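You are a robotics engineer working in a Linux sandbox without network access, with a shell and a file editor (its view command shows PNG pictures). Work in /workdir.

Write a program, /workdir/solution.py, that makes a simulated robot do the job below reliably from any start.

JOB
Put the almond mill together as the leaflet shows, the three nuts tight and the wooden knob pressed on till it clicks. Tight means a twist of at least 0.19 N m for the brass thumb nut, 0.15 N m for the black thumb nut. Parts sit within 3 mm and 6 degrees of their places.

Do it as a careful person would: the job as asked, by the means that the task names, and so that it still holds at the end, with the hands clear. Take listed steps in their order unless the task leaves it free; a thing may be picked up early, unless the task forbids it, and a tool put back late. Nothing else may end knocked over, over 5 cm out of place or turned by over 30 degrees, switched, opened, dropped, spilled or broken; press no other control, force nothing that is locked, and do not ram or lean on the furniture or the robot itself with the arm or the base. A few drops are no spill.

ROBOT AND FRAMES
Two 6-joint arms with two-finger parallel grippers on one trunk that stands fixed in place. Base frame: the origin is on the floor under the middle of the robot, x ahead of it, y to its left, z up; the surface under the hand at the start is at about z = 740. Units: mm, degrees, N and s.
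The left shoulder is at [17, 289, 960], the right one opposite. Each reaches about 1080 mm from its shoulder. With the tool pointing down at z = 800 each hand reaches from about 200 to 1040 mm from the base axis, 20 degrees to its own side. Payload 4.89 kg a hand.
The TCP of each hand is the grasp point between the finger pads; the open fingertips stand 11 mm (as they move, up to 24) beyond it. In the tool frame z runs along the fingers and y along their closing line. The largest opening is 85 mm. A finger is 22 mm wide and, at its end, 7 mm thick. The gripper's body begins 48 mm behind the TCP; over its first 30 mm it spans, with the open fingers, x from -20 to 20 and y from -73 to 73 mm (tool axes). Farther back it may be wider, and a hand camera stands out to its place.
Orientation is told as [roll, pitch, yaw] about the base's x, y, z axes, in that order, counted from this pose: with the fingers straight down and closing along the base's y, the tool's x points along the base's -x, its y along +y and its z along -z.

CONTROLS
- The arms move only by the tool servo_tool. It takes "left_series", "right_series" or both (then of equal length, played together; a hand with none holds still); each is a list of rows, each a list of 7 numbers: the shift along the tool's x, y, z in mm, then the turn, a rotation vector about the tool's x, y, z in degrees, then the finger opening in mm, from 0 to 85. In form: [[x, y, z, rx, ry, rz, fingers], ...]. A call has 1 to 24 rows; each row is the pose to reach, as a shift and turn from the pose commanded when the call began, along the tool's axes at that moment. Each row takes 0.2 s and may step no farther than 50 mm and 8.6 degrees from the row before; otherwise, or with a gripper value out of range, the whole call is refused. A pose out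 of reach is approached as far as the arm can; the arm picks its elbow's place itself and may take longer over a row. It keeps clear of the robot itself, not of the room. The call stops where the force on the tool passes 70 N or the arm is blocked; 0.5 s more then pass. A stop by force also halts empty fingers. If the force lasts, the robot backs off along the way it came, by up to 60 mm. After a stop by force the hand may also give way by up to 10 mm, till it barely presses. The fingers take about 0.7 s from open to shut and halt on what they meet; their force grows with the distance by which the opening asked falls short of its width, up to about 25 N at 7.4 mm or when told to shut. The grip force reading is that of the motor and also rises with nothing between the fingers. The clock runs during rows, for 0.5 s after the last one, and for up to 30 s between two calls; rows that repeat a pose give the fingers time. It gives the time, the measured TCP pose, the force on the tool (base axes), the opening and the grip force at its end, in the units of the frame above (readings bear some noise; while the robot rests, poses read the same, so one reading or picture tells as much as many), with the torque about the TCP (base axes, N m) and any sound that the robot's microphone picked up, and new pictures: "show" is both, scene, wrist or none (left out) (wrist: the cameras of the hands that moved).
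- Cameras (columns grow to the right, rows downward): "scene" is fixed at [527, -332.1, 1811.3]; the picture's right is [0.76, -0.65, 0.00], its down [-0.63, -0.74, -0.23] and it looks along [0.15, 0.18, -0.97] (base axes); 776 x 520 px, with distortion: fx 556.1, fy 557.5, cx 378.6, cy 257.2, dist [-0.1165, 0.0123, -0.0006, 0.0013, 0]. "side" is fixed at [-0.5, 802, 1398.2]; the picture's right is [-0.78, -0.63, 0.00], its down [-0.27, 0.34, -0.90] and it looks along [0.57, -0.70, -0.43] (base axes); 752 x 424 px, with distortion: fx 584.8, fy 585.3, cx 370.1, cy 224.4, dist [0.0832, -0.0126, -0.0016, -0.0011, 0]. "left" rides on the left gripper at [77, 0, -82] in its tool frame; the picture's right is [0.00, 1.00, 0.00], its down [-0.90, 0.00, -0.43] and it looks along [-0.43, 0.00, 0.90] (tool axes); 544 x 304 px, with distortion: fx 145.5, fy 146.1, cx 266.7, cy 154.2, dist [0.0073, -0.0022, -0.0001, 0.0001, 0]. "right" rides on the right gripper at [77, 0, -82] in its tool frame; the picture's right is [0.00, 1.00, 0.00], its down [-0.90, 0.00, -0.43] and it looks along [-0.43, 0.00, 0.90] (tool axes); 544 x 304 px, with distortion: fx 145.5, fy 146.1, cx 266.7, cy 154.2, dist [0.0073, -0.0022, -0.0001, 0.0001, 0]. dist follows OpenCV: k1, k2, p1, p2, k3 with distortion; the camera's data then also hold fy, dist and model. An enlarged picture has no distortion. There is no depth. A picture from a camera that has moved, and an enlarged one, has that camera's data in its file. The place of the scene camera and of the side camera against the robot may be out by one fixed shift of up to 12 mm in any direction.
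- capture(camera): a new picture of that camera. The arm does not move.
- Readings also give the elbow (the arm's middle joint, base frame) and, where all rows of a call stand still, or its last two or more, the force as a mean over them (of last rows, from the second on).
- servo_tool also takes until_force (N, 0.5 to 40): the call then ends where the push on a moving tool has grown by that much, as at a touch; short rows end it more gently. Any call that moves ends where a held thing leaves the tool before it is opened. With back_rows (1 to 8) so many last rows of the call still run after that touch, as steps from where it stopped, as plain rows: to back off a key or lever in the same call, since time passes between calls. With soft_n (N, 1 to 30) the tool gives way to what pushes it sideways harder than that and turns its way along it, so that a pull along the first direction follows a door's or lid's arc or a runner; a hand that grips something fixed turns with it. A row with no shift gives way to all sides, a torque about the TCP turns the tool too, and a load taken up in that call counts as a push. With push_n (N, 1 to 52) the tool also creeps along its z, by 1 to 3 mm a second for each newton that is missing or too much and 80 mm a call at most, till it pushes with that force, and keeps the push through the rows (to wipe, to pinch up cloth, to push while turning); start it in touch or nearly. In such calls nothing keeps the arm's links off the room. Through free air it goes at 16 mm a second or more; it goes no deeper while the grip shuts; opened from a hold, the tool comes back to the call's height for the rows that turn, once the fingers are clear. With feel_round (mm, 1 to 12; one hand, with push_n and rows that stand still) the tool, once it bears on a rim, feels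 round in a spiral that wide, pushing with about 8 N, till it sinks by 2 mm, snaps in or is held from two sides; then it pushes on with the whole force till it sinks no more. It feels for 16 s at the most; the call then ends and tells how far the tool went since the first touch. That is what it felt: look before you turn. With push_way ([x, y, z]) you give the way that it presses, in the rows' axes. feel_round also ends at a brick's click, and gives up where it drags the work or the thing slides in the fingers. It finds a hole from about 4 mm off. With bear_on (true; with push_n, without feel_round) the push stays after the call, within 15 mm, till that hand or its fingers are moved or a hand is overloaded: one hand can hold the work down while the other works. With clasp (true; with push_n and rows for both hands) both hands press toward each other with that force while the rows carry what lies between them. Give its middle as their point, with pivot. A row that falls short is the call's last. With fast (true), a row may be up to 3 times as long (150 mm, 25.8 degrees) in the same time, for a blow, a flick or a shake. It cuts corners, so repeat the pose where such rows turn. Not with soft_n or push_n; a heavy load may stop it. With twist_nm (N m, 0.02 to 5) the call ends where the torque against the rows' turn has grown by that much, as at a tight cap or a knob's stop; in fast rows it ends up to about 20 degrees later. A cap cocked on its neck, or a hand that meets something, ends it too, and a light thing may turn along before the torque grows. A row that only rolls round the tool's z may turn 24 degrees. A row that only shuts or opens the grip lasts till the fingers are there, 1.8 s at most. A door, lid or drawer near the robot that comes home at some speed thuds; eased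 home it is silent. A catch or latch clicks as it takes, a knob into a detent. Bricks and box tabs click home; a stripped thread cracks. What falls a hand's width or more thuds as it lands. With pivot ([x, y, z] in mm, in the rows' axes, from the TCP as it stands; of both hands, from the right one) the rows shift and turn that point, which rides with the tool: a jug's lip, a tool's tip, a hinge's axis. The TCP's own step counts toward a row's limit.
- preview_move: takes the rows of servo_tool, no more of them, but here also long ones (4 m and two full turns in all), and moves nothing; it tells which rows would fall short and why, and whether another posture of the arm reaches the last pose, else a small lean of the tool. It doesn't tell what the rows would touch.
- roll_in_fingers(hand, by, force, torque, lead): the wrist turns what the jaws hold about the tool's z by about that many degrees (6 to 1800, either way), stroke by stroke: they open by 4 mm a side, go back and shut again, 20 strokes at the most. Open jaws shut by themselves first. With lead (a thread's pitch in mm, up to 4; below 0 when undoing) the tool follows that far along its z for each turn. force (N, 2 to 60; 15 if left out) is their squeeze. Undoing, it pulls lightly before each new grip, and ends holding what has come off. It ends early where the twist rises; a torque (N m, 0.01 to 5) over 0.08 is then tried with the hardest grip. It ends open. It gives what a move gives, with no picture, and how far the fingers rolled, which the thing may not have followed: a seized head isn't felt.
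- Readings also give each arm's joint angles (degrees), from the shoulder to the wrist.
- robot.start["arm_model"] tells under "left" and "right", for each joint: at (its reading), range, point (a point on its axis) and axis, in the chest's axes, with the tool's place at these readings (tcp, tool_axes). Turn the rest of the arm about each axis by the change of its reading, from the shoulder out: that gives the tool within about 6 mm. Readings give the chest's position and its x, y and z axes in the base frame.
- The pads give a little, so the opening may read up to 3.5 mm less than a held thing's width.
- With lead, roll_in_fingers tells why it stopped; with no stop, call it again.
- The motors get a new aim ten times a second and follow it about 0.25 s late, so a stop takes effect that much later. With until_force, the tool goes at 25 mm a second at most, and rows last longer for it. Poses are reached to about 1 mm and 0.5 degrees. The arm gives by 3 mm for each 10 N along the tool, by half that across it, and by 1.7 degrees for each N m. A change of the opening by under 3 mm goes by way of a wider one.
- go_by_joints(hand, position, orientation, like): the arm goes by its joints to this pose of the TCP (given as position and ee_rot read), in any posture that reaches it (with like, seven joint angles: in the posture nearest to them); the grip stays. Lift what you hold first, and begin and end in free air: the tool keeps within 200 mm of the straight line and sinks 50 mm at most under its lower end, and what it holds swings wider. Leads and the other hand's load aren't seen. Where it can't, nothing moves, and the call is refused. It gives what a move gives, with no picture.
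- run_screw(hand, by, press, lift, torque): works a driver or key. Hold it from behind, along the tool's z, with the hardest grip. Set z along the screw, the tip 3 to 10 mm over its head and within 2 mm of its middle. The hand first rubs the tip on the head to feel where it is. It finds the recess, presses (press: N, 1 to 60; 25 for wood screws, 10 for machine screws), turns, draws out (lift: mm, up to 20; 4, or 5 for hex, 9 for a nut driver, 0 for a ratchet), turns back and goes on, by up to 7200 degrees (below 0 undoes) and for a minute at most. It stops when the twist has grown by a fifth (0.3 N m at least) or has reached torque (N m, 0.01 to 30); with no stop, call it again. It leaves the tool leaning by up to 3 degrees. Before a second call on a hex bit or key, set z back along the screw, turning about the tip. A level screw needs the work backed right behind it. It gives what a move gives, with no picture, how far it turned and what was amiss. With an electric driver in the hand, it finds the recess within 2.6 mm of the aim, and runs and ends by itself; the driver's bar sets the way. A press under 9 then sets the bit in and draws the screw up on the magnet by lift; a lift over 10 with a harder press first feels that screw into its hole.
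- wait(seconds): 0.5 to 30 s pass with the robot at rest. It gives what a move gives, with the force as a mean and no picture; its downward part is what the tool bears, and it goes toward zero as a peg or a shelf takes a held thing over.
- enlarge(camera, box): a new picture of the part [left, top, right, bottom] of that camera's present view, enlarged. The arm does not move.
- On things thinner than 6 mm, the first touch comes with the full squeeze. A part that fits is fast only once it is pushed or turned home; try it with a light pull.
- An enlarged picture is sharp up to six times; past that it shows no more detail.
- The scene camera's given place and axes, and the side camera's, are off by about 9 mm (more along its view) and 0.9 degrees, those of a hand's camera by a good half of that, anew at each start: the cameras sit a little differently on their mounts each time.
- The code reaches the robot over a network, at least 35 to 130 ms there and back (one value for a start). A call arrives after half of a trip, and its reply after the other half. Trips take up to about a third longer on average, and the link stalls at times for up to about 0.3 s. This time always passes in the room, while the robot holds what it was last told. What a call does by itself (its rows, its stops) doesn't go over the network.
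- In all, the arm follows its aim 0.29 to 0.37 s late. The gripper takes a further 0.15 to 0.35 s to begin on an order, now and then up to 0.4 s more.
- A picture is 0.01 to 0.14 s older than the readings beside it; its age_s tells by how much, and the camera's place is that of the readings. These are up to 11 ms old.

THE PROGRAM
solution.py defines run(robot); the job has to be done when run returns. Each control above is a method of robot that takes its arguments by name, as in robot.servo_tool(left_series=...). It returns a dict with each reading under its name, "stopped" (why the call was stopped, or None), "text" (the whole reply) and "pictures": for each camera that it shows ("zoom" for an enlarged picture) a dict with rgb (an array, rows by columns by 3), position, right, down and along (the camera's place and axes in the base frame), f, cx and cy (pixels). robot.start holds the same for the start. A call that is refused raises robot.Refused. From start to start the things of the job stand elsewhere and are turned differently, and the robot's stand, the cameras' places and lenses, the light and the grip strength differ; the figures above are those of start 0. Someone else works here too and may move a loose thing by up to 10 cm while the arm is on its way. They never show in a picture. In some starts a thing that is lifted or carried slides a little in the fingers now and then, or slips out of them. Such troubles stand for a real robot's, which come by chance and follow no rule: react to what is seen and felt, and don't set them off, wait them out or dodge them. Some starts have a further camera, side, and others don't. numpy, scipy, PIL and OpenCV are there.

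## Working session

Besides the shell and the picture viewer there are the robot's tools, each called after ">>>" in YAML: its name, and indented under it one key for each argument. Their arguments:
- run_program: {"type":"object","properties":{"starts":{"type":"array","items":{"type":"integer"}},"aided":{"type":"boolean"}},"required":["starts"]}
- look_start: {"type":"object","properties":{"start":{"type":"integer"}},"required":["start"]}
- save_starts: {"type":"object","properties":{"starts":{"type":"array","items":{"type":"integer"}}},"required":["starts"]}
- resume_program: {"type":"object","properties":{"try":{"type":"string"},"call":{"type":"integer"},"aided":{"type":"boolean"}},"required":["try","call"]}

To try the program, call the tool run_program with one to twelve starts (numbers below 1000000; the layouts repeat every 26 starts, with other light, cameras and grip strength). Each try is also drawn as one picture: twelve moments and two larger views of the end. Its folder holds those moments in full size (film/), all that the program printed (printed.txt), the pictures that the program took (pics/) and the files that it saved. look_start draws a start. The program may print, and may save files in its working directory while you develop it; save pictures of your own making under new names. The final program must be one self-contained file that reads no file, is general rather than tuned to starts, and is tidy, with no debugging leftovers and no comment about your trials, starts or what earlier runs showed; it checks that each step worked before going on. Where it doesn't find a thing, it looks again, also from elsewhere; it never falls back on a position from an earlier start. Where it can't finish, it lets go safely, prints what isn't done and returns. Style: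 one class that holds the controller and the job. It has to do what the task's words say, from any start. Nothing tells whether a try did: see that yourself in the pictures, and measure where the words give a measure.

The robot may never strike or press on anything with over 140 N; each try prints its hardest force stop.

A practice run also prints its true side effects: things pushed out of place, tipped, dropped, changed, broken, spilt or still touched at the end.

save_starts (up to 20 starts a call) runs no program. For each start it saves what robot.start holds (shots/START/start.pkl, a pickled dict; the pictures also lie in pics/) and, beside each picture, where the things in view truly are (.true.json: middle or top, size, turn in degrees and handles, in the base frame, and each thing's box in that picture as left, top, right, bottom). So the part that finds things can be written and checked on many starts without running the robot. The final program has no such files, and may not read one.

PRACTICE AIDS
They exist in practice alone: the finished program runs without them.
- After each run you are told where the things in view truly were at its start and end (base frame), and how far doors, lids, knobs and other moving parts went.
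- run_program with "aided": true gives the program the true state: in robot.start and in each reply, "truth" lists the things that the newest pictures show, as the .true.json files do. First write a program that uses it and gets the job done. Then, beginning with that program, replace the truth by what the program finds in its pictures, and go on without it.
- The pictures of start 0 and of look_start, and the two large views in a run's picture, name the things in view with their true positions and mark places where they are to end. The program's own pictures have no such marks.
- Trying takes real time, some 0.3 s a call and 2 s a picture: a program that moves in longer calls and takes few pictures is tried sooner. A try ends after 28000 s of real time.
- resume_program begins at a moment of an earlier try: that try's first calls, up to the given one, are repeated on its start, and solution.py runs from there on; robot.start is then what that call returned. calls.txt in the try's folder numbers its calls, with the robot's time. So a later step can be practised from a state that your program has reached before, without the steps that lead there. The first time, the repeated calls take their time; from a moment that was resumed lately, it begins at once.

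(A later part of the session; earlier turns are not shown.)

```bash
cd /workdir/dev; cat src/a_geo.py src/b_parts.py
```

```text
"""Puts the almond mill together in the leaflet's order. Units: mm, degrees, N."""

from functools import lru_cache, partial
from itertools import chain, product
from types import SimpleNamespace as Rec

import cv2
import numpy as np
from scipy.optimize import least_squares
from scipy.spatial.distance import cdist
from scipy.spatial.transform import Rotation

# ---------------------------------------------------------------- poses


def pose(xyz=(0, 0, 0), yaw=0.0, pitch=0.0, roll=0.0):
    """A 4 x 4 pose: turned about x, then y, then z, then shifted."""
    m = shift(*xyz)
    m[:3, :3] = Rotation.from_euler("xyz", [roll, pitch, yaw], degrees=True).as_matrix()
    return m


def shift(x=0.0, y=0.0, z=0.0):
    m = np.eye(4)
    m[:3, 3] = x, y, z
    return m


def twist(v):
    """The pose of a shift and a rotation vector."""
    m = shift(*v[:3])
    m[:3, :3] = cv2.Rodrigues(np.radians(np.array(v[3:6], float)))[0]
    return m


def untwist(m):
    return np.r_[m[:3, 3], Rotation.from_matrix(m[:3, :3]).as_rotvec(degrees=True)]


def spin(angle):
    return twist([0, 0, 0, 0, 0, angle])


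def nudged(m, v):
    """m turned about its own origin and shifted, both along the outer frame's axes."""
    return shift(*m[:3, 3]) @ twist(v) @ shift(*-m[:3, 3]) @ m


def raised(m, height):
    return shift(z=height) @ m


def inv(m):
    out = np.eye(4)
    out[:3, :3] = m[:3, :3].T
    out[:3, 3] = -m[:3, :3].T @ m[:3, 3]
    return out


def apply(m, points):
    """The points carried by one pose, or by each of a stack of poses."""
    if m.ndim == 3:
        return points @ m[:, :3, :3].transpose(0, 2, 1) + m[:, None, :3, 3]
    return np.asarray(points, float) @ m[:3, :3].T + m[:3, 3]


def length(v):
    return np.linalg.norm(v, axis=-1)


def unit(v):
    return v / np.maximum(length(v), 1e-9)[..., None]


def wrap(angle, period=360.0):
    return (angle + period / 2) % period - period / 2


def bearing(v):
    return np.degrees(np.arctan2(v[1], v[0]))


def lattice(*axes):
    return np.stack(np.meshgrid(*axes, indexing="ij"), -1).reshape(-1, len(axes))


def span(reach, step):
    """Even steps from -reach to reach, zero among them."""
    n = int(np.ceil(reach / step))
    return np.linspace(-reach, reach, 2 * n + 1)


# ---------------------------------------------------------------- shapes


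def lathe(*profile, at=shift()):
    """A solid of revolution about z from (radius, height) pairs."""
    r, z = np.array(profile, float).T
    return Rec(r=r, z=z, lo=np.array([-r.max(), -r.max(), z[0]]), hi=np.array([r.max(), r.max(), z[-1]]), at=at)


def cylinder(radius, z0, z1, x=0.0, y=0.0):
    return lathe((radius, z0), (radius, z1), at=shift(x, y))


def box(x0, x1, y0, y1, z0, z1, at=shift()):
    return Rec(r=None, lo=np.array([x0, y0, z0], float), hi=np.array([x1, y1, z1], float), at=at)


def square(half, z0, z1):
    return box(-half, half, -half, half, z0, z1)


def gap(solid, points):
    """A lower bound of the points' distances from the solid, below zero inside it."""
    x, y, z = np.moveaxis((points - solid.at[:3, 3]) @ solid.at[:3, :3], -1, 0)
    ends = np.maximum(solid.lo[2] - z, z - solid.hi[2])
    if solid.r is not None:
        return np.maximum(ends, np.sqrt(x * x + y * y) - np.interp(z, solid.z, solid.r))
    sides = np.maximum(np.maximum(solid.lo[0] - x, x - solid.hi[0]), np.maximum(solid.lo[1] - y, y - solid.hi[1]))
    return np.maximum(ends, sides)


def inside(form, points, grow=0.0):
    hit = np.all((points > form.lo - grow) & (points < form.hi + grow), axis=-1)
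    near = points[hit]
    filled = np.any([gap(solid, near) < grow for solid in form.solids], axis=0)
    for hole in form.holes:
        filled &= gap(hole, near) > -grow
    hit[hit] = filled
    return hit


def skin(solid, step):
    """Points that cover the solid's surface."""
    counts = np.clip(np.ceil((solid.hi - solid.lo) / step).astype(int) + 1, 2, 16)
    u = lattice(*(np.linspace(-1, 1, n) for n in counts))
    u = u[abs(u).max(1) > 0.999]
    p = (solid.lo + solid.hi + u * (solid.hi - solid.lo)) / 2
    if solid.r is not None:
        p[:, :2] = unit(u[:, :2]) * (abs(u[:, :2]).max(1) * np.interp(p[:, 2], solid.z, solid.r))[:, None]
    return apply(solid.at, p)


def shape(solids, holes=(), grain=6.0):
    """Solids less holes, with points all over the solids and a ball round them."""
    skins = [skin(solid, grain) for solid in solids]
    points = np.vstack(skins)
    lo, hi = points.min(0), points.max(0)
    return Rec(solids=list(solids), holes=list(holes), skins=skins, skin=points, lo=lo - 0.5, hi=hi + 0.5,
               middle=(lo + hi) / 2, radius=length(points - (lo + hi) / 2).max())


def rims(solid, step):
    """Points and tangents along the circles of a lathe or the twelve edges of a box."""
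    runs = []
    if solid.r is None:
        for a in range(3):
            n = int(np.clip((solid.hi[a] - solid.lo[a]) / step, 5, 40))
            axes = [(solid.lo[k], solid.hi[k]) for k in range(3)]
            axes[a] = np.linspace(solid.lo[a], solid.hi[a], n + 2)[1:-1]
            runs.append((lattice(*axes), np.tile(np.eye(3)[a], (4 * n, 1))))
    else:
        for r, z in zip(solid.r, solid.z):
            a = np.linspace(0, 2 * np.pi, int(np.clip(2 * np.pi * r / step, 20, 72)), endpoint=False)
            runs.append((np.c_[r * np.cos(a), r * np.sin(a), z + 0 * a], np.c_[-np.sin(a), np.cos(a), 0 * a]))
    return [(apply(solid.at, p), t @ solid.at[:3, :3].T) for p, t in runs]


def creases(form, step):
    """Points, tangents and outward directions along the sharp edges of the shape's surface."""
    p, t = (np.vstack(v) for v in zip(*(run for s in form.solids + form.holes for run in rims(s, step))))
    u = unit(np.cross(t, np.where(abs(t[:, 2:]) > 0.9, [1, 0, 0], [0, 0, 1])))
    a = (np.arange(24)[:, None, None] + 0.5) * np.pi / 12
    ways = np.cos(a) * u + np.sin(a) * np.cross(t, u)
    free = ~inside(form, p + 0.3 * ways)
    share = free.mean(0)
    keep = (share > 0.1) & (share < 0.9) & (abs(share - 0.5) > 0.06)
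    return p[keep], t[keep], unit((ways * free[..., None]).sum(0))[keep]


def flanks(form, eye, step):
    """Points, tangents and outward directions along the lathes' sides as seen from eye."""
    for solid in (s for s in form.solids if s.r is not None):
        e, axes = apply(inv(solid.at), eye), solid.at[:3, :3]
        for r0, r1, z0, z1 in zip(solid.r, solid.r[1:], solid.z, solid.z[1:]):
            slope = (r1 - r0) / (z1 - z0)
            cosine = (r0 + slope * (e[2] - z0)) / max(length(e[:2]), 1e-6)
            if abs(cosine) > 0.95 or z1 - z0 < 2:
                continue
            n = int(np.clip((z1 - z0) / step, 2, 30))
            k = (np.arange(n)[:, None] + 0.5) / n
            for a in np.arctan2(e[1], e[0]) + np.array([-1, 1]) * np.arccos(cosine):
                d = np.array([np.cos(a), np.sin(a), 0])
                along = (r1 - r0) * d + [0, 0, z1 - z0]
                yield (apply(solid.at, r0 * d + [0, 0, z0] + k * along), np.tile(axes @ unit(along), (n, 1)),
                       np.tile(axes @ unit(d - [0, 0, slope]), (n, 1)))


# ---------------------------------------------------------------- the mill's parts

POST = 62.0
CRANK_PIN = 76.3
CRANK_BEARING, ROOMY_BEARING = -35.0, -128.0
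CRANK_DROOP = 13.0
DRAWER_SEAT = pose((0, -45.3, 6), 90)
DRAWER_KNOB = 17.8
KNOB_AXIS = pose((0, 0, 20.8), pitch=-90)
BODY_AND_LANE = box(-85, 85, -170, 60, 0, 60)
KNOB_ON_CRANK = shift(CRANK_PIN, 0, 7.4)
BLOCK_HOLES = (-50, 0, 50)


def part(name, solids, holes, tints, width, band, floor, rests=(0, 90, 180), turns=None, grip_x=None, step=1.5):
    """A kind of part, standing on its origin.

    The pads take it where it is `width` wide, between the heights in `band`, and keep above `floor`:
    across its y at grip_x, else across its axis. It can lie tipped about its y by the angles in `rests`,
    and a long one can lean from there. `turns` is the turn that leaves it unchanged, None if any does.
    """
    def on_ground(angles):
        return [raised(pose(pitch=a), -apply(pose(pitch=a), form.skin)[:, 2].min()) for a in angles]

    form = shape(solids, holes, grain=4 * step)
    leanings = [rest + lean for rest in rests for lean in (18, -18, 36, -36, 54, -54) if form.radius > 50]
    return Rec(name=name, form=form, step=step, creases=creases(form, step), tints=np.array(tints), width=width,
               band=band, floor=floor, rests=on_ground(rests), leanings=on_ground(leanings), turns=turns, grip_x=grip_x)


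# Colours, as tints against the bench's wood.
GREEN, RED, BROWN, CREAM = (-0.56, 0.12, 0.0), (0.85, 0.22, -0.9), (0.18, -0.08, -0.87), (-0.07, 0.03, -0.15)
WHITE, STEEL, BLACK, IRON = (-0.15, 0.21, 0.42), (-0.15, 0.18, -0.1), (-0.16, 0.23, -0.8), (-0.04, 0.08, -0.85)
BRASS, BRONZE, BOXWOOD = (0.06, -0.67, -0.25), (0.28, -0.4, -0.2), (0.07, -0.05, -0.55)
RED_GLINT = (0.55, 0.22, -0.5)
BRASS_GLINTS, BRONZE_GLINTS = [(-0.05, -0.45, 0.3), (-0.14, -0.15, 0.45)], [(0.1, -0.25, 0.3), (-0.1, 0.0, 0.4)]

BODY = part(
    "mill body",
    [box(-85, 85, -60, 60, 0, 6), box(-73.2, -28.8, -45.3, 48.2, 6, 44.5), box(28.8, 73.2, -45.3, 48.2, 6, 44.5),
     box(-28.8, 28.8, 42, 48.2, 6, 44.5), box(-75, 75, -45.1, 51.1, 44.5, 55.5), cylinder(32, 55.5, 61),
     *(cylinder(6.4, 55.5, 144, x) for x in (-POST, POST)),
     *(lathe((2.9, 144), (2.9, 162), (2, 163), at=shift(x)) for x in (-POST, POST))],
    [lathe((26.6, 55.5), (26.6, 59.5), (27.2, 61), (27.2, 80)), cylinder(8.05, 44, 55.5),
     *(cylinder(4.25, 44, 55.5, y=y) for y in (-17.5, 17.5))],
    [GREEN], width=64, band=(57, 61), floor=56.7, rests=[0], turns=360, step=3)
DRAWER = part(
    "flour drawer",
    [box(0, 83.3, -27.8, 27.8, 0, 33.3), box(-4.9, 0, -29.5, 29.5, 0, 40),
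     lathe((4, 4.9), (4, 16), at=KNOB_AXIS), lathe((8.9, 16), (8.9, 23), (6.5, 26), at=KNOB_AXIS)],
    [box(3, 81, -25.4, 25.4, 3, 33.3)],
    [BOXWOOD, BROWN], width=55.6, band=(10, 32), floor=9, rests=(0, 90, 175.4), turns=360, grip_x=14.5, step=2.5)
BUSH = part("bronze bush", [cylinder(7.4, 0, 8), cylinder(11.8, 8, 17)], [lathe((6, 0), (5.3, 1), (5.3, 17))],
            [BRONZE, *BRONZE_GLINTS], width=23.6, band=(9, 17), floor=10.5, rests=(0, 90, 61.2, 180))
SPINDLE = part(
    "mill spindle",
    [lathe((4, 0), (5, 1.5), (5, 15)), cylinder(9, 15, 19.2), square(5.04, 19.2, 37.3), cylinder(4.95, 37.3, 123.2),
     square(3.45, 123.2, 130.3), cylinder(2.7, 130.3, 143)], [],
    [STEEL, WHITE, IRON], width=9.9, band=(92, 122), floor=85, rests=[92.9], turns=90)
CONE = part("grinding cone", [lathe((15.7, 0), (15.7, 10.5), (10.6, 22))], [square(5.6, 0, 22)],
            [IRON, STEEL], width=32, band=(0, 10), floor=1.5, rests=(0, 112.2, 90, 180), turns=90)
RING = part("grinding ring", [cylinder(26.05, 0, 30)], [lathe((19.1, 0), (21.5, 30))],
            [IRON, STEEL], width=52.1, band=(14, 30), floor=12, step=2)
HOPPER = part("mill hopper", [lathe((29.8, 0), (29.8, 28), (38.3, 53))],
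              [cylinder(26.7, 0, 8), lathe((22.1, 8), (35.7, 53))],
              [CREAM], width=76.6, band=(50, 53), floor=38, rests=(0, 81, 180), step=2.5)
BRIDGE = part("mill bridge", [box(-76, 76, -13, 13, 0, 8)],
              [cylinder(8.25, 0, 8), *(cylinder(3.7, 0, 8, x) for x in (-POST, POST))],
              [GREEN], width=26, band=(0, 8), floor=1.5, rests=[0], turns=180, grip_x=0, step=2.5)
BRASS_NUT = part("brass thumb nut", [cylinder(7.5, 0, 3.8), cylinder(12.55, 3.8, 14)], [cylinder(3.25, 0, 14)],
                 [BRASS, *BRASS_GLINTS], width=25.8, band=(4, 14), floor=4)
COLLAR = part("red collar", [cylinder(14.05, 0, 12)], [cylinder(5.3, 0, 12)],
              [RED, RED_GLINT], width=28.4, band=(0, 12), floor=2, rests=(0, 90))
CRANK = part("mill crank", [box(-11.9, 88.2, -11, 11, 0, 7.4), cylinder(4, 7.4, 24, CRANK_PIN)], [square(3.95, 0, 7.4)],
             [STEEL, WHITE], width=22, band=(0, 7.4), floor=1.5, rests=(0, 190.7), turns=360, grip_x=8, step=2)
BLACK_NUT = part("black thumb nut", [cylinder(7.9, 0, 4.8), cylinder(12.4, 4.8, 16), lathe((9, 16), (5.8, 19))],
                 [cylinder(2.9, 0, 13)], [BLACK], width=25.6, band=(5, 16), floor=4.5, rests=(0, 90, 46.8, 180))
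KNOB = part("wooden knob", [lathe((11.45, 0), (11.45, 17), (14.5, 24), (14.5, 32.8), (8.5, 39))],
            [cylinder(4.2, 0, 17)], [BROWN], width=29, band=(24, 33), floor=15, rests=(0, 82.8, 134, 180))
BLOCK = part("parts block", [box(-85, 85, -30, 30, 0, 20)], [cylinder(6, 5, 20, x) for x in BLOCK_HOLES],
             [WHITE], width=60, band=(0, 20), floor=2, rests=[0], turns=180, grip_x=0, step=3)
LEAFLET = part("leaflet", [box(0, 1, -213, 213, 0, 305, pose(pitch=30))], [],
               [WHITE], width=0, band=None, floor=0, rests=[0], turns=360, step=6)
TOPS = [(BODY, 55.5), (BLOCK, 20.0)]
KIT = [BODY, BLOCK, DRAWER, BUSH, BUSH, SPINDLE, CONE, RING, HOPPER, BRIDGE, BRASS_NUT, BRASS_NUT, COLLAR, CRANK,
       BLACK_NUT, KNOB]

# ---------------------------------------------------------------- the robot

SIDES = {"left": 1, "right": -1}
DOWN = np.diag([-1.0, 1.0, -1.0, 1.0])
CAMERA_MOUNT = shift(77, 0, -82) @ pose(pitch=-25.44) @ spin(90)
UPPER_ARM, FOREARM, WRIST_SIDE, WRIST_AHEAD, WRIST_TO_TCP = 425.0, 392.0, 134.0, 100.0, 242.0
FULL_OPENING = 85.0


def pointing(xyz, yaw, tilt=0.0):
    """A tool pose whose fingers lean from straight down toward the heading yaw."""
    return pose(xyz, yaw, -tilt) @ DOWN


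def finger_tip(opening):
    """How far the fingertips stand beyond the TCP."""
    return np.sqrt(57.5 ** 2 - (opening / 2 - 5.1) ** 2) - 32.7


@lru_cache(maxsize=None)
def gripper(opening):
    """The hand's shape in the tool frame."""
    def link(y0, z0, y1, z1, half_width, side):
        at = side @ pose((0, y0, z0), roll=bearing((y1 - y0, z1 - z0)))
        return box(-half_width, half_width, 0, np.hypot(y1 - y0, z1 - z0), -7, 7, at)

    tip, y = finger_tip(opening), opening / 2
    solids = [box(-20, 20, -42, 42, -100, -48), cylinder(38, -200, -98), box(-57, -33, -15, 15, -125, -85),
              box(64, 101, -15, 15, -119, -85), box(38, 70, -10, 10, -125, -105)]
    for side in (spin(0), spin(180)):
        solids += [box(-11, 11, y, y + 7.5, tip - 37.5, tip, side), box(-8, 8, y + 7.5, y + 13, tip - 38, tip - 6, side),
                   box(-15, 15, y + 3, y + 31, tip - 57, tip - 38, side),
                   link(13, -58, y + 9, tip - 45, 19, side), link(59, -90, y + 24, tip - 50, 12, side)]
    return shape(solids, grain=8.0)


def arm_posture(side, base, tools):
    """For a stack of tool poses: balls that cover the arm, room left in its joints, and its last joint's turn."""
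    z = tools[:, :3, 2]
    wrist = tools[:, :3, 3] - WRIST_TO_TCP * z
    w = wrist - base
    radius = length(w[:, :2])
    heading = np.arctan2(w[:, 1], w[:, 0]) + side * np.arcsin(np.minimum(WRIST_SIDE / radius, 1))
    ahead = np.c_[np.cos(heading), np.sin(heading), 0 * heading]
    left = np.c_[-np.sin(heading), np.cos(heading), 0 * heading]
    u = unit(np.cross(z, left))
    bend = wrist - WRIST_AHEAD * u
    out, up = ((bend - base) * ahead).sum(1), (bend - base)[:, 2]
    stretch = np.hypot(out, up)
    lift = np.arctan2(up, out) + np.arccos(np.clip(
        (UPPER_ARM ** 2 + stretch ** 2 - FOREARM ** 2) / (2 * UPPER_ARM * stretch), -1, 1))
    elbow = base + UPPER_ARM * (np.cos(lift)[:, None] * ahead + np.sin(lift)[:, None] * [0, 0, 1])
    inward = -side * WRIST_SIDE * left
    links = [(base + inward, elbow + inward, 6, 58), (elbow + inward, elbow, 3, 62), (elbow, bend - inward, 8, 47),
             (bend - inward, bend, 4, 52), (bend, wrist, 3, 48), (wrist - 15 * z, wrist + 30 * z, 2, 45)]
    balls = np.stack([a + k * (b - a) for a, b, n, _ in links for k in np.linspace(0, 1, n)], 1)
    radii = np.concatenate([np.full(n, float(r)) for _, _, n, r in links])
    roll = np.degrees(np.arctan2(-(u * tools[:, :3, 1]).sum(1), -(u * tools[:, :3, 0]).sum(1)))
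    reach = (UPPER_ARM + FOREARM - 10 - stretch) / 4
    room = np.array([reach, (stretch - 190) / 4, (radius - 190) / 4,
                     (170 - abs(roll)) / 3, 60 * (0.96 - abs((z * left).sum(1)))]).min(1)
    return Rec(balls=balls, radii=radii, room=room, reach=reach, heading=np.degrees(heading), roll=roll)
```

```bash
cd /workdir/dev; cat src/c_vision.py src/d_survey.py
```

```text
# ---------------------------------------------------------------- pictures

RAY = np.cumsum(np.linspace(0.4, 6, 100))[:, None]


def make_view(picture, camera=None):
    """A picture with its camera's pose, its tones for edge finding and its field of edge directions."""
    if camera is None:
        camera = shift(*picture["position"])
        camera[:3, :3] = Rotation.from_matrix(np.c_[picture["right"], picture["down"], picture["along"]]).as_matrix()
    rgb = np.asarray(picture["rgb"], np.float32)
    tone = cv2.GaussianBlur(16 * np.sqrt(rgb + 12), (0, 0), 0.8)
    dx, dy = (cv2.Sobel(tone, -1, *order, scale=0.25) for order in ((1, 0), (0, 1)))
    energy = (dx * dx + dy * dy).sum(-1) + 1e-6
    field = np.dstack([(dx * dx - dy * dy).sum(-1), 2 * (dx * dy).sum(-1)])
    field /= (np.sqrt(energy) * (np.sqrt(energy) + 15))[..., None]
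    return Rec(rgb=rgb, tone=tone, field=field, camera=camera, f=float(picture["f"]), covers=[],
               centre=np.array([picture["cx"], picture["cy"]], float), size=np.array(rgb.shape[1::-1]))


def shrunk(picture, k):
    return dict(picture, rgb=cv2.resize(np.asarray(picture["rgb"], np.float32), None, fx=k, fy=k, interpolation=cv2.INTER_AREA),
                f=k * picture["f"], cx=k * (picture["cx"] + 0.5) - 0.5, cy=k * (picture["cy"] + 0.5) - 0.5)


def project(view, points):
    """Pixels of points that are given in the camera's frame."""
    return view.f * points[..., :2] / np.maximum(points[..., 2:], 1.0) + view.centre


def sample(image, pixels, border=cv2.BORDER_REPLICATE):
    flat = pixels.reshape(pixels.shape[0], -1, 2).astype(np.float32)
    got = cv2.remap(image, flat, None, cv2.INTER_LINEAR, borderMode=border)
    return got.reshape(pixels.shape[:-1] + image.shape[2:])


def hidden(view, points, covers):
    """Which points lie behind one of the covers, each a (shape, pose, margin)."""
    way = view.camera[:3, 3] - points
    rays = points + np.minimum(RAY, length(way) - 40)[..., None] * unit(way)
    behind = np.zeros(len(points), bool)
    for form, at, margin in covers:
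        near = ~behind & (length(np.cross(apply(at, form.middle) - points, unit(way))) < form.radius + margin)
        if near.any():
            behind[near] = inside(form, apply(inv(at), rays[:, near]), margin).any(0)
    return behind


def edges_seen(view, kind, at, covers=()):
    """The samples of a part's edges that should show in the picture when it stands at this pose."""
    eye = apply(inv(at), view.camera[:3, 3])
    p, t, out = (np.vstack(v) for v in zip(kind.creases, *flanks(kind.form, eye, kind.step)))
    keep = ~hidden(view, apply(at, p + 0.2 * out), [(kind.form, at, 0.0), *view.covers, *covers])
    keep &= length(np.cross(t, unit(eye - p))) > 0.25
    edges = Rec(points=p[keep], tangents=t[keep])
    pixels = edge_pixels(view, edges, at)[0]
    keep = np.all((pixels > 2) & (pixels < view.size - 3), axis=1)
    return Rec(points=edges.points[keep], tangents=edges.tangents[keep])


def edge_pixels(view, edges, at):
    """Pixels and directions of the edge samples, for one pose or a stack of them."""
    seen_at = inv(view.camera) @ at
    pixels = project(view, apply(seen_at, edges.points))
    return pixels, unit(project(view, apply(seen_at, edges.points + 0.1 * edges.tangents)) - pixels)


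def scores(view, edges, poses, shifts, step):
    """How well the edges lie on the picture's, for each pose and each of the shifts (step mm apart)."""
    if len(edges.points) < 10:
        return np.zeros((len(poses), len(shifts)))
    middle = apply(poses[0], edges.points.mean(0))
    eye = inv(view.camera)
    blur = 0.5 * step * view.f / max(apply(eye, middle)[2], 30)
    field = cv2.GaussianBlur(view.field, (0, 0), max(blur, 0.5)) * max(1.0, blur / 2) ** 0.5
    few = slice(None, None, len(edges.points) // 300 + 1)
    edges = Rec(points=edges.points[few], tangents=edges.tangents[few])
    rows = []
    for at in poses:
        tx, ty = edge_pixels(view, edges, at)[1].T
        pixels = project(view, apply(eye @ at, edges.points) + (shifts @ eye[:3, :3].T)[:, None])
        got = sample(field, pixels, cv2.BORDER_CONSTANT)
        rows.append((got[..., 0] @ (ty * ty - tx * tx) - got[..., 1] @ (2 * tx * ty)) / len(tx))
    return np.array(rows)


def search(view, edges, poses, shifts, step):
    """The best of the shifted poses, with its score."""
    score = scores(view, edges, poses, shifts, step)
    row, column = divmod(score.argmax(), len(shifts))
    return shift(*shifts[column]) @ poses[row], score.max()


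def nearest_edges(view, pixels, along, reach):
    """For each sample, the offset along its normal of the likeliest edge within reach pixels, and its weight."""
    offsets = span(reach + 2, 0.5)
    line = pixels[:, None] + offsets[:, None] * (along[:, ::-1] * [-1, 1])[:, None]
    tone = sum(sample(view.tone, line + k * along[:, None]) for k in (-1.5, 0, 1.5)) / 3
    c = length(tone[:, 4:] - tone[:, :-4])
    before, here, after, offsets = c[:, :-2], c[:, 1:-1], c[:, 2:], offsets[3:-3]
    peak = (here >= before) & (here > after) & (here > 3.5)
    best = np.arange(len(c)), (peak * here / (here + 25) * np.exp(-1.4 * (offsets / reach) ** 2)).argmax(1)
    fine = 0.25 * (before - after)[best] / np.minimum((before - 2 * here + after)[best], -1e-6)
    return offsets[best[1]] + np.clip(fine, -0.5, 0.5), (peak * here / (here + 12))[best]


def refine(view, edges, placed, sigma, reaches=(3, 2.5, 2, 2)):
    """Fits x, known to be zero within sigma, so that the edges at the pose placed(x) meet the picture's."""
    sigma = np.maximum(np.array(sigma, float), 1e-3)
    x = np.zeros(len(sigma))
    if len(edges.points) < 10:
        return Rec(x=x, pose=placed(x), support=0.0, count=0)
    for reach in reaches:
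        pixels, along = edge_pixels(view, edges, placed(x))
        offset, weight = nearest_edges(view, pixels, along, reach)
        moved = edge_pixels(view, edges, np.array([placed(x + 0.01 * d) for d in np.eye(len(x))]))[0] - pixels
        slopes = (moved * along[:, ::-1] * [-1, 1]).sum(-1).T / 0.01
        step = np.zeros(len(x))
        for _ in range(8):
            w = 0.25 * weight / (1 + ((offset - slopes @ step) / (0.3 * reach)) ** 2) ** 2
            step = np.linalg.solve(slopes.T @ (w[:, None] * slopes) + np.diag(sigma ** -2),
                                   slopes.T @ (w * offset) - x / sigma ** 2)
        x = x + step
    met = (weight > 0.3) & (abs(offset - slopes @ step) < 1.3)
    return Rec(x=x, pose=placed(x), support=met.mean(), count=len(met))


def match(view, edges, poses, shifts, step, moved, sigma):
    """Refines the few best of the shifted poses, as moved(pose, x) allows, and returns the fit with most support."""
    marks = np.vstack([edges.points[::len(edges.points) // 12 + 1], np.zeros(3)])
    starts = []
    for best in np.argsort(-scores(view, edges, poses, shifts, step), axis=None)[:300]:
        row, column = divmod(best, len(shifts))
        at = shift(*shifts[column]) @ poses[row]
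        if len(starts) < 6 and all(length(apply(at - other, marks)).max() > 2 * step for other in starts):
            starts.append(at)
    return max((refine(view, edges, partial(moved, at), sigma) for at in starts), key=lambda fit: fit.support)


def on_plane(at, x):
    return nudged(at, [*x[:3], 0, 0, x[3]])


def in_space(at, x):
    return at @ twist(x)


def level_shifts(reach, step):
    return lattice(span(reach, step), span(reach, step), [0])


# ---------------------------------------------------------------- the bench from above

MAP_GRAIN = 0.8
MAP_LO, MAP_HI = np.array([250.0, -800.0]), np.array([1350.0, 560.0])
STRAIGHT_DOWN = pose(yaw=-90, roll=180)


def make_map(views, level):
    """Joins views from one place into one that looks straight down on the plane z = level."""
    def lens(f, centre):
        return np.array([[f, 0, centre[0]], [0, f, centre[1]], [0, 0, 1]])

    eye = views[0].camera[:3, 3]
    f, centre = (eye[2] - level) / MAP_GRAIN, (MAP_HI - eye[:2])[::-1] / MAP_GRAIN
    size = tuple(int(n) for n in (MAP_HI - MAP_LO)[::-1] / MAP_GRAIN)
    rgb, known = np.zeros((*size[::-1], 3), np.float32), np.zeros(size[::-1], bool)
    columns, rows = np.meshgrid(*map(np.arange, size), sparse=True)
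    for view in views:
        warp = lens(view.f, view.centre) @ (inv(view.camera) @ STRAIGHT_DOWN)[:3, :3] @ np.linalg.inv(lens(f, centre))
        tile = cv2.warpPerspective(np.dstack([view.rgb, np.ones_like(view.rgb[..., 0])]), warp, size,
                                   flags=cv2.INTER_LINEAR | cv2.WARP_INVERSE_MAP)
        covered = (tile[..., 3] > 0.999) & (warp[2, 0] * columns + warp[2, 1] * rows + warp[2, 2] > 0)
        rgb[covered], known = tile[covered, :3], known | covered
    chart = make_view(dict(rgb=rgb, f=f, cx=centre[0], cy=centre[1]), shift(*eye) @ STRAIGHT_DOWN)
    chart.level, chart.ledge, chart.known = level, 0.0, known
    return chart


def on_level(chart, pixels):
    """The points of the ground under these pixels of a map."""
    rays = np.insert((np.asarray(pixels, float) - chart.centre) / chart.f, 2, 1, axis=-1)
    return apply(chart.camera, rays * (chart.camera[2, 3] - chart.level))


def outline(view, points):
    """The corners of the convex outline of these points in the view."""
    return cv2.convexHull(project(view, apply(inv(view.camera), points)).astype(np.float32))[:, 0]


def fill(image, corners, value, rim=0):
    corners = np.rint(np.clip(corners, -9000, 9000)).astype(np.int32)
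    cv2.fillConvexPoly(image, corners, value)
    if rim:
        cv2.polylines(image, [corners], True, value, int(2 * rim))
    return image


def crop(view, lo, hi):
    lo = np.clip(lo, 0, view.size - 2).astype(int)
    hi = np.clip(hi, lo + 2, view.size).astype(int)
    cut = {name: image[lo[1]:hi[1], lo[0]:hi[0]] for name, image in vars(view).items()
           if isinstance(image, np.ndarray) and image.shape[:2] == view.rgb.shape[:2]}
    return Rec(**{**vars(view), **cut, "centre": view.centre - lo, "size": hi - lo})


def mark_wood(chart):
    """Gives the map each pixel's tint against the wood near it, the bench's outline, and `marks`:
    1 where something lies on the bench, -1 on bare wood, 0 elsewhere."""
    def spread(image):
        small = cv2.GaussianBlur(cv2.resize(image, None, fx=0.1, fy=0.1, interpolation=cv2.INTER_AREA), (0, 0), 4)
        return cv2.resize(small, tuple(int(n) for n in chart.size))

    red, green, blue = np.moveaxis(np.log(cv2.GaussianBlur(chart.rgb, (0, 0), 1.2) + 6), -1, 0)
    tint = np.dstack([red - green, blue - green, green])
    wood = (abs(tint - [0.2, -0.3, 5]) < [0.17, 0.17, 0.7]).all(-1)
    usual = np.median(tint[wood][::50], axis=0) if wood.any() else np.zeros(3, np.float32)
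    weight = (abs(tint - usual) < [0.06, 0.07, 0.4]).all(-1).astype(np.float32)
    chart.tint = tint - (spread(tint * weight[..., None]) + 0.02 * usual) / (spread(weight)[..., None] + 0.02)
    wood = (length(chart.tint[..., :2]) < 0.065) & (abs(chart.tint[..., 2] + 0.1) < 0.4)
    wood = cv2.morphologyEx(wood.astype(np.uint8), cv2.MORPH_OPEN, np.ones((5, 5)))
    borders = cv2.findContours(wood, cv2.RETR_EXTERNAL, cv2.CHAIN_APPROX_SIMPLE)[0]
    largest = max(borders, key=cv2.contourArea, default=np.zeros((3, 1, 2), np.int32))
    chart.bench = cv2.convexHull(largest)[:, 0]
    on_bench = fill(np.zeros_like(wood), chart.bench, 1) & chart.known
    chart.marks = cv2.erode(on_bench, np.ones((13, 13))) * (1 - 2 * wood.astype(np.float32))


def wall_pose(chart, heading):
    """The pose, with x pointing into it, of the wall that bounds the bench on the side toward heading."""
    def side(angle):
        along = apply(spin(-angle), corners)
        far = along[:, 0].max()
        return np.ptp(along[along[:, 0] > far - 4, 1]) - abs(angle - heading), angle, far

    corners = on_level(chart, chart.bench)
    _, angle, far = max(side(angle) for angle in heading + span(5, 0.25))
    return spin(angle) @ shift(far, 0, chart.level)


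def blobs(chart):
    """The outlines of what lies on the bench and is not yet accounted for, the largest first."""
    marked = cv2.morphologyEx((chart.marks > 0).astype(np.uint8), cv2.MORPH_OPEN, np.ones((5, 5)))
    borders = cv2.findContours(marked, cv2.RETR_EXTERNAL, cv2.CHAIN_APPROX_SIMPLE)[0]
    return sorted((b[:, 0] for b in borders if cv2.contourArea(b) * MAP_GRAIN ** 2 > 140),
                  key=cv2.contourArea, reverse=True)


def silhouette(view, form, at):
    return [outline(view, apply(at, points)) for points in form.skins]


def fill_all(size, outlines, rim=0):
    image = np.zeros(size, np.float32)
    for corners in outlines:
        fill(image, corners, 1, rim)
    return image


def stencil(size, outlines, rim):
    """Weights that add up the marks within the outlines and the bare wood round them."""
    inner = fill_all(size, outlines)
    ring = fill_all(size, outlines, rim) - inner
    return inner / max(inner.sum(), 1) - ring / max(ring.sum(), 1) / 2


def best_cover(chart, kind, at):
    """Shifts the part to where its outline holds most marks and has most wood round it. Returns worth and pose."""
    outlines = [corners / 3 for corners in silhouette(chart, kind.form, at)]
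    corner = np.floor(np.vstack(outlines).min(0)) - 4
    size = (np.ceil(np.vstack(outlines).max(0) - corner).astype(int) + 4)[::-1]
    pad = size // 2
    marks = np.pad(cv2.blur(chart.marks, (3, 3))[::3, ::3], np.c_[pad + 1, pad + 1])
    weights = stencil(size, [corners - corner for corners in outlines], 3)
    _, worth, _, where = cv2.minMaxLoc(cv2.matchTemplate(marks, weights, cv2.TM_CCORR))
    right, down = 3 * (where - corner - pad[::-1] - 1) * (chart.camera[2, 3] - apply(at, kind.form.middle)[2]) / chart.f
    return worth, shift(-down, -right) @ at


def turned(kind, at, angle, axis=(0, 0, 1)):
    """The pose turned about the part's middle."""
    middle = apply(at, kind.form.middle)
    return shift(*middle) @ twist([0, 0, 0, *np.multiply(angle, axis)]) @ shift(*-middle) @ at


def lowest(kind, at):
    return apply(at, kind.form.skin)[:, 2].min()


def lying(kind, rest, spot, yaw):
    """The pose of a part that rests in this way with its middle over the spot."""
    return pose(spot, yaw) @ shift(*-apply(rest, kind.form.middle)[:2]) @ rest


def stands(at):
    return abs(at[2, 2]) > 0.97


def leans(kind, at):
    """Whether a part at this pose needs something to lean on."""
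    return all(length(np.cross(*([np.hypot(*m[2, :2]), m[2, 2], 0] for m in (at, rest)))) > 0.1 for rest in kind.rests)


def looks_round(kind, at):
    return kind.turns is None and stands(at)


def headings(kind, rest, step):
    """The turns on the bench that make a part in this rest look different."""
    return [0] if looks_round(kind, rest) else range(0, kind.turns if stands(rest) else 360, step)


def lay_on(chart, kind, at, turn, covers=()):
    """The pose near this one at which the part's edges meet the map's best, and their score."""
    corners = outline(chart, apply(at, kind.form.skin))
    view = crop(chart, corners.min(0) - 25, corners.max(0) + 25)
    turn_step = np.degrees(1.0 / kind.form.radius)
    for reach, turn, step in ((9, turn, 1.5), (1.5, min(turn, 2 * turn_step), 0.5)):
        poses = [turned(kind, at, angle) for angle in span(turn, turn_step * step)]
        edges = edges_seen(view, kind, at, [(form, at @ seat, 1.0) for form, seat in covers])
        at, score = search(view, edges, poses, level_shifts(reach, step), step)
    return at, score


def colour_miss(kind, tint):
    return length((kind.tints - tint[..., None, :]) / [0.16, 0.2, 0.7]).min(-1)


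def recognise(chart, blob, kind, covers):
    """The likeliest pose of a part of this kind among the marks of the blob, with its worth."""
    view = crop(chart, blob.min(0) - 20, blob.max(0) + 20)
    area = cv2.drawContours(np.zeros(view.marks.shape), [blob - np.rint(chart.centre - view.centre).astype(int)], 0, 1, -1)
    view.marks = np.where(area, 1, np.minimum(view.marks, 0)).astype(np.float32)
    best = Rec(worth=0.0)
    like = ((colour_miss(kind, view.tint[::3, ::3]) < 1) & (view.marks[::3, ::3] > 0)).sum() * (3 * MAP_GRAIN) ** 2
    if like < 0.12 * np.prod(np.sort(kind.form.hi - kind.form.lo)[:2]):
        return best
    for rank, rest in enumerate([raised(at, chart.ledge) for at in kind.rests] + kind.leanings * bool(chart.ledge)):
        if best.worth > SURE_WORTH and rest[2, 2] > -0.99:
            continue
        yaws = headings(kind, rest, 15 if stands(rest) and kind.turns == 90 else 5 if kind is SPINDLE else 10)
        guesses = [best_cover(view, kind, lying(kind, rest, on_level(chart, blob.mean(0)), yaw)) for yaw in yaws]
        guesses.sort(key=lambda guess: -guess[0])
        for cover, at in guesses[:6 if len(guesses) == 6 else 3]:
            if cover < max(0.7, guesses[0][0] - 0.2):
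                break
            at, score = lay_on(chart, kind, at, 7 * (len(guesses) > 1), covers)
            weights = stencil(view.marks.shape, silhouette(view, kind.form, at), 9)
            if weights.max() > 0:
                miss = colour_miss(kind, np.median(view.tint[weights > 0], axis=0))
                cover = (weights * view.marks).sum()
                worth = score + 0.3 * (cover - 1.2) - 0.12 * miss ** 2 - 0.04 * (rank > 0)
                if worth > best.worth:
                    best = Rec(kind=kind, pose=at, worth=worth, score=score, cover=cover, miss=miss)
    return best


def strike_out(chart, form, at, rim=4.0, covers=()):
    """Takes the marks of a known shape off the map, as far as it is not behind the covers."""
    area = np.zeros(chart.marks.shape, np.uint8)
    for solid in form.solids:
        points = apply(at, skin(solid, 8))
        points = points[points[:, 2] < chart.camera[2, 3] - 20]
        points = points[~hidden(chart, points, covers)]
        if len(points):
            fill(area, outline(chart, points), 1, rim / MAP_GRAIN)
    chart.marks[(area > 0) & (chart.marks > 0)] = 0


def top_of(chart, base, top, at, covers):
    """The piece of the map round the body or the block, marked by its colour, with its top for a ledge."""
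    low = [points for points in base.form.skins if points[:, 2].max() < top + 7]
    corners = outline(chart, apply(at, np.vstack(low)))
    piece = crop(chart, corners.min(0) - 180, corners.max(0) + 180)
    area = fill_all(piece.marks.shape, [outline(piece, apply(at, points)) for points in low])
    piece.marks = np.where(area, np.where(colour_miss(base, piece.tint) < 1.5, -1, 1), piece.marks).astype(np.float32)
    piece.ledge = top
    for form, seat in [(Rec(solids=base.form.solids[len(low):]), at), *covers]:
        strike_out(piece, form, seat, 2, [(base.form, at, -1.0)])
    marked = cv2.morphologyEx((piece.marks > 0).astype(np.uint8), cv2.MORPH_OPEN, np.ones((7, 7)))
    piece.marks[(cv2.morphologyEx(marked, cv2.MORPH_CLOSE, np.ones((25, 25))) > 0) & (piece.marks == 0)] = 1
    return piece


def strangers(chart):
    """A box and its pose for each thing on the map that is not accounted for. A large one may be a leaflet."""
    shadow = (length(chart.tint[..., :2]) < 0.15) & (chart.tint[..., 2] > -0.9)
    for blob in blobs(Rec(marks=chart.marks * ~shadow)):
        middle, sides, angle = cv2.minAreaRect(on_level(chart, blob)[:, :2].astype(np.float32))
        x, y = np.array(sides) / 2
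        if min(sides) > 10:
            height = 270 if min(sides) > 100 else 45 if min(sides) < 45 else 60
            yield box(-x, x, -y, y, 0, height), pose((*middle, chart.level), angle)


def find_leaflet(chart):
    """The pose at which the leaflet, which stands out over the bench's back, covers no wood and has most wood round it."""
    at = pose((900, -130, chart.level))
    corners = outline(chart, lattice((600, 1300), (-550, 300), [chart.level]))
    view = crop(chart, corners.min(0), corners.max(0))
    view.marks = np.minimum(view.marks, 0)
    for _ in range(3):
        at = best_cover(view, LEAFLET, at)[1]
    return lay_on(chart, LEAFLET, at, 6)[0]


SURE_WORTH, LEAST_WORTH = 0.42, 0.2


def find_parts(chart, wanted, built=(), misses=(), least=LEAST_WORTH):
    """Finds parts of the wanted kinds on the map, the surest first.

    `built` lists what the body carries, and `misses` the kinds and places of sightings that have proved wrong.
    """
    def likely(s):
        return s.worth > least and not any(s.kind is kind and length(s.pose[:3, 3] - place) < 6 for kind, place in misses)

    def strike(s, rim):
        for form, seat in [(s.kind.form, shift()), *(built if s.kind is BODY else ())]:
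            strike_out(chart, form, s.pose @ seat, rim)

    found, wanted, tried = [], list(wanted), {}
    while wanted:
        sightings = []
        for blob, kind in product(blobs(chart), {id(kind): kind for kind in wanted}.values()):
            key = blob.tobytes(), kind.name
            if key not in tried:
                tried[key] = recognise(chart, blob, kind, built if kind is BODY else ())
            sightings.append(tried[key])
        sightings = list(filter(likely, sightings))
        if not sightings:
            break
        new = [max(sightings, key=lambda s: s.worth + s.kind.form.radius / 400)]
        if new[0].kind is BLOCK and any(kind is SPINDLE for kind in wanted):
            holes = [new[0].pose @ shift(x, 0, 5) for x in BLOCK_HOLES]
            at, score = max((lay_on(chart, SPINDLE, at, 0, [(BLOCK.form, inv(at) @ new[0].pose)]) for at in holes),
                            key=lambda fit: fit[1])
            if score > 0.16:
                new.append(Rec(kind=SPINDLE, pose=at, worth=score))
        for sighting in new:
            strike(sighting, 4)
            wanted.pop([kind is sighting.kind for kind in wanted].index(True))
        found += new
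    for sighting in found:
        strike(sighting, 12)
    return found
```

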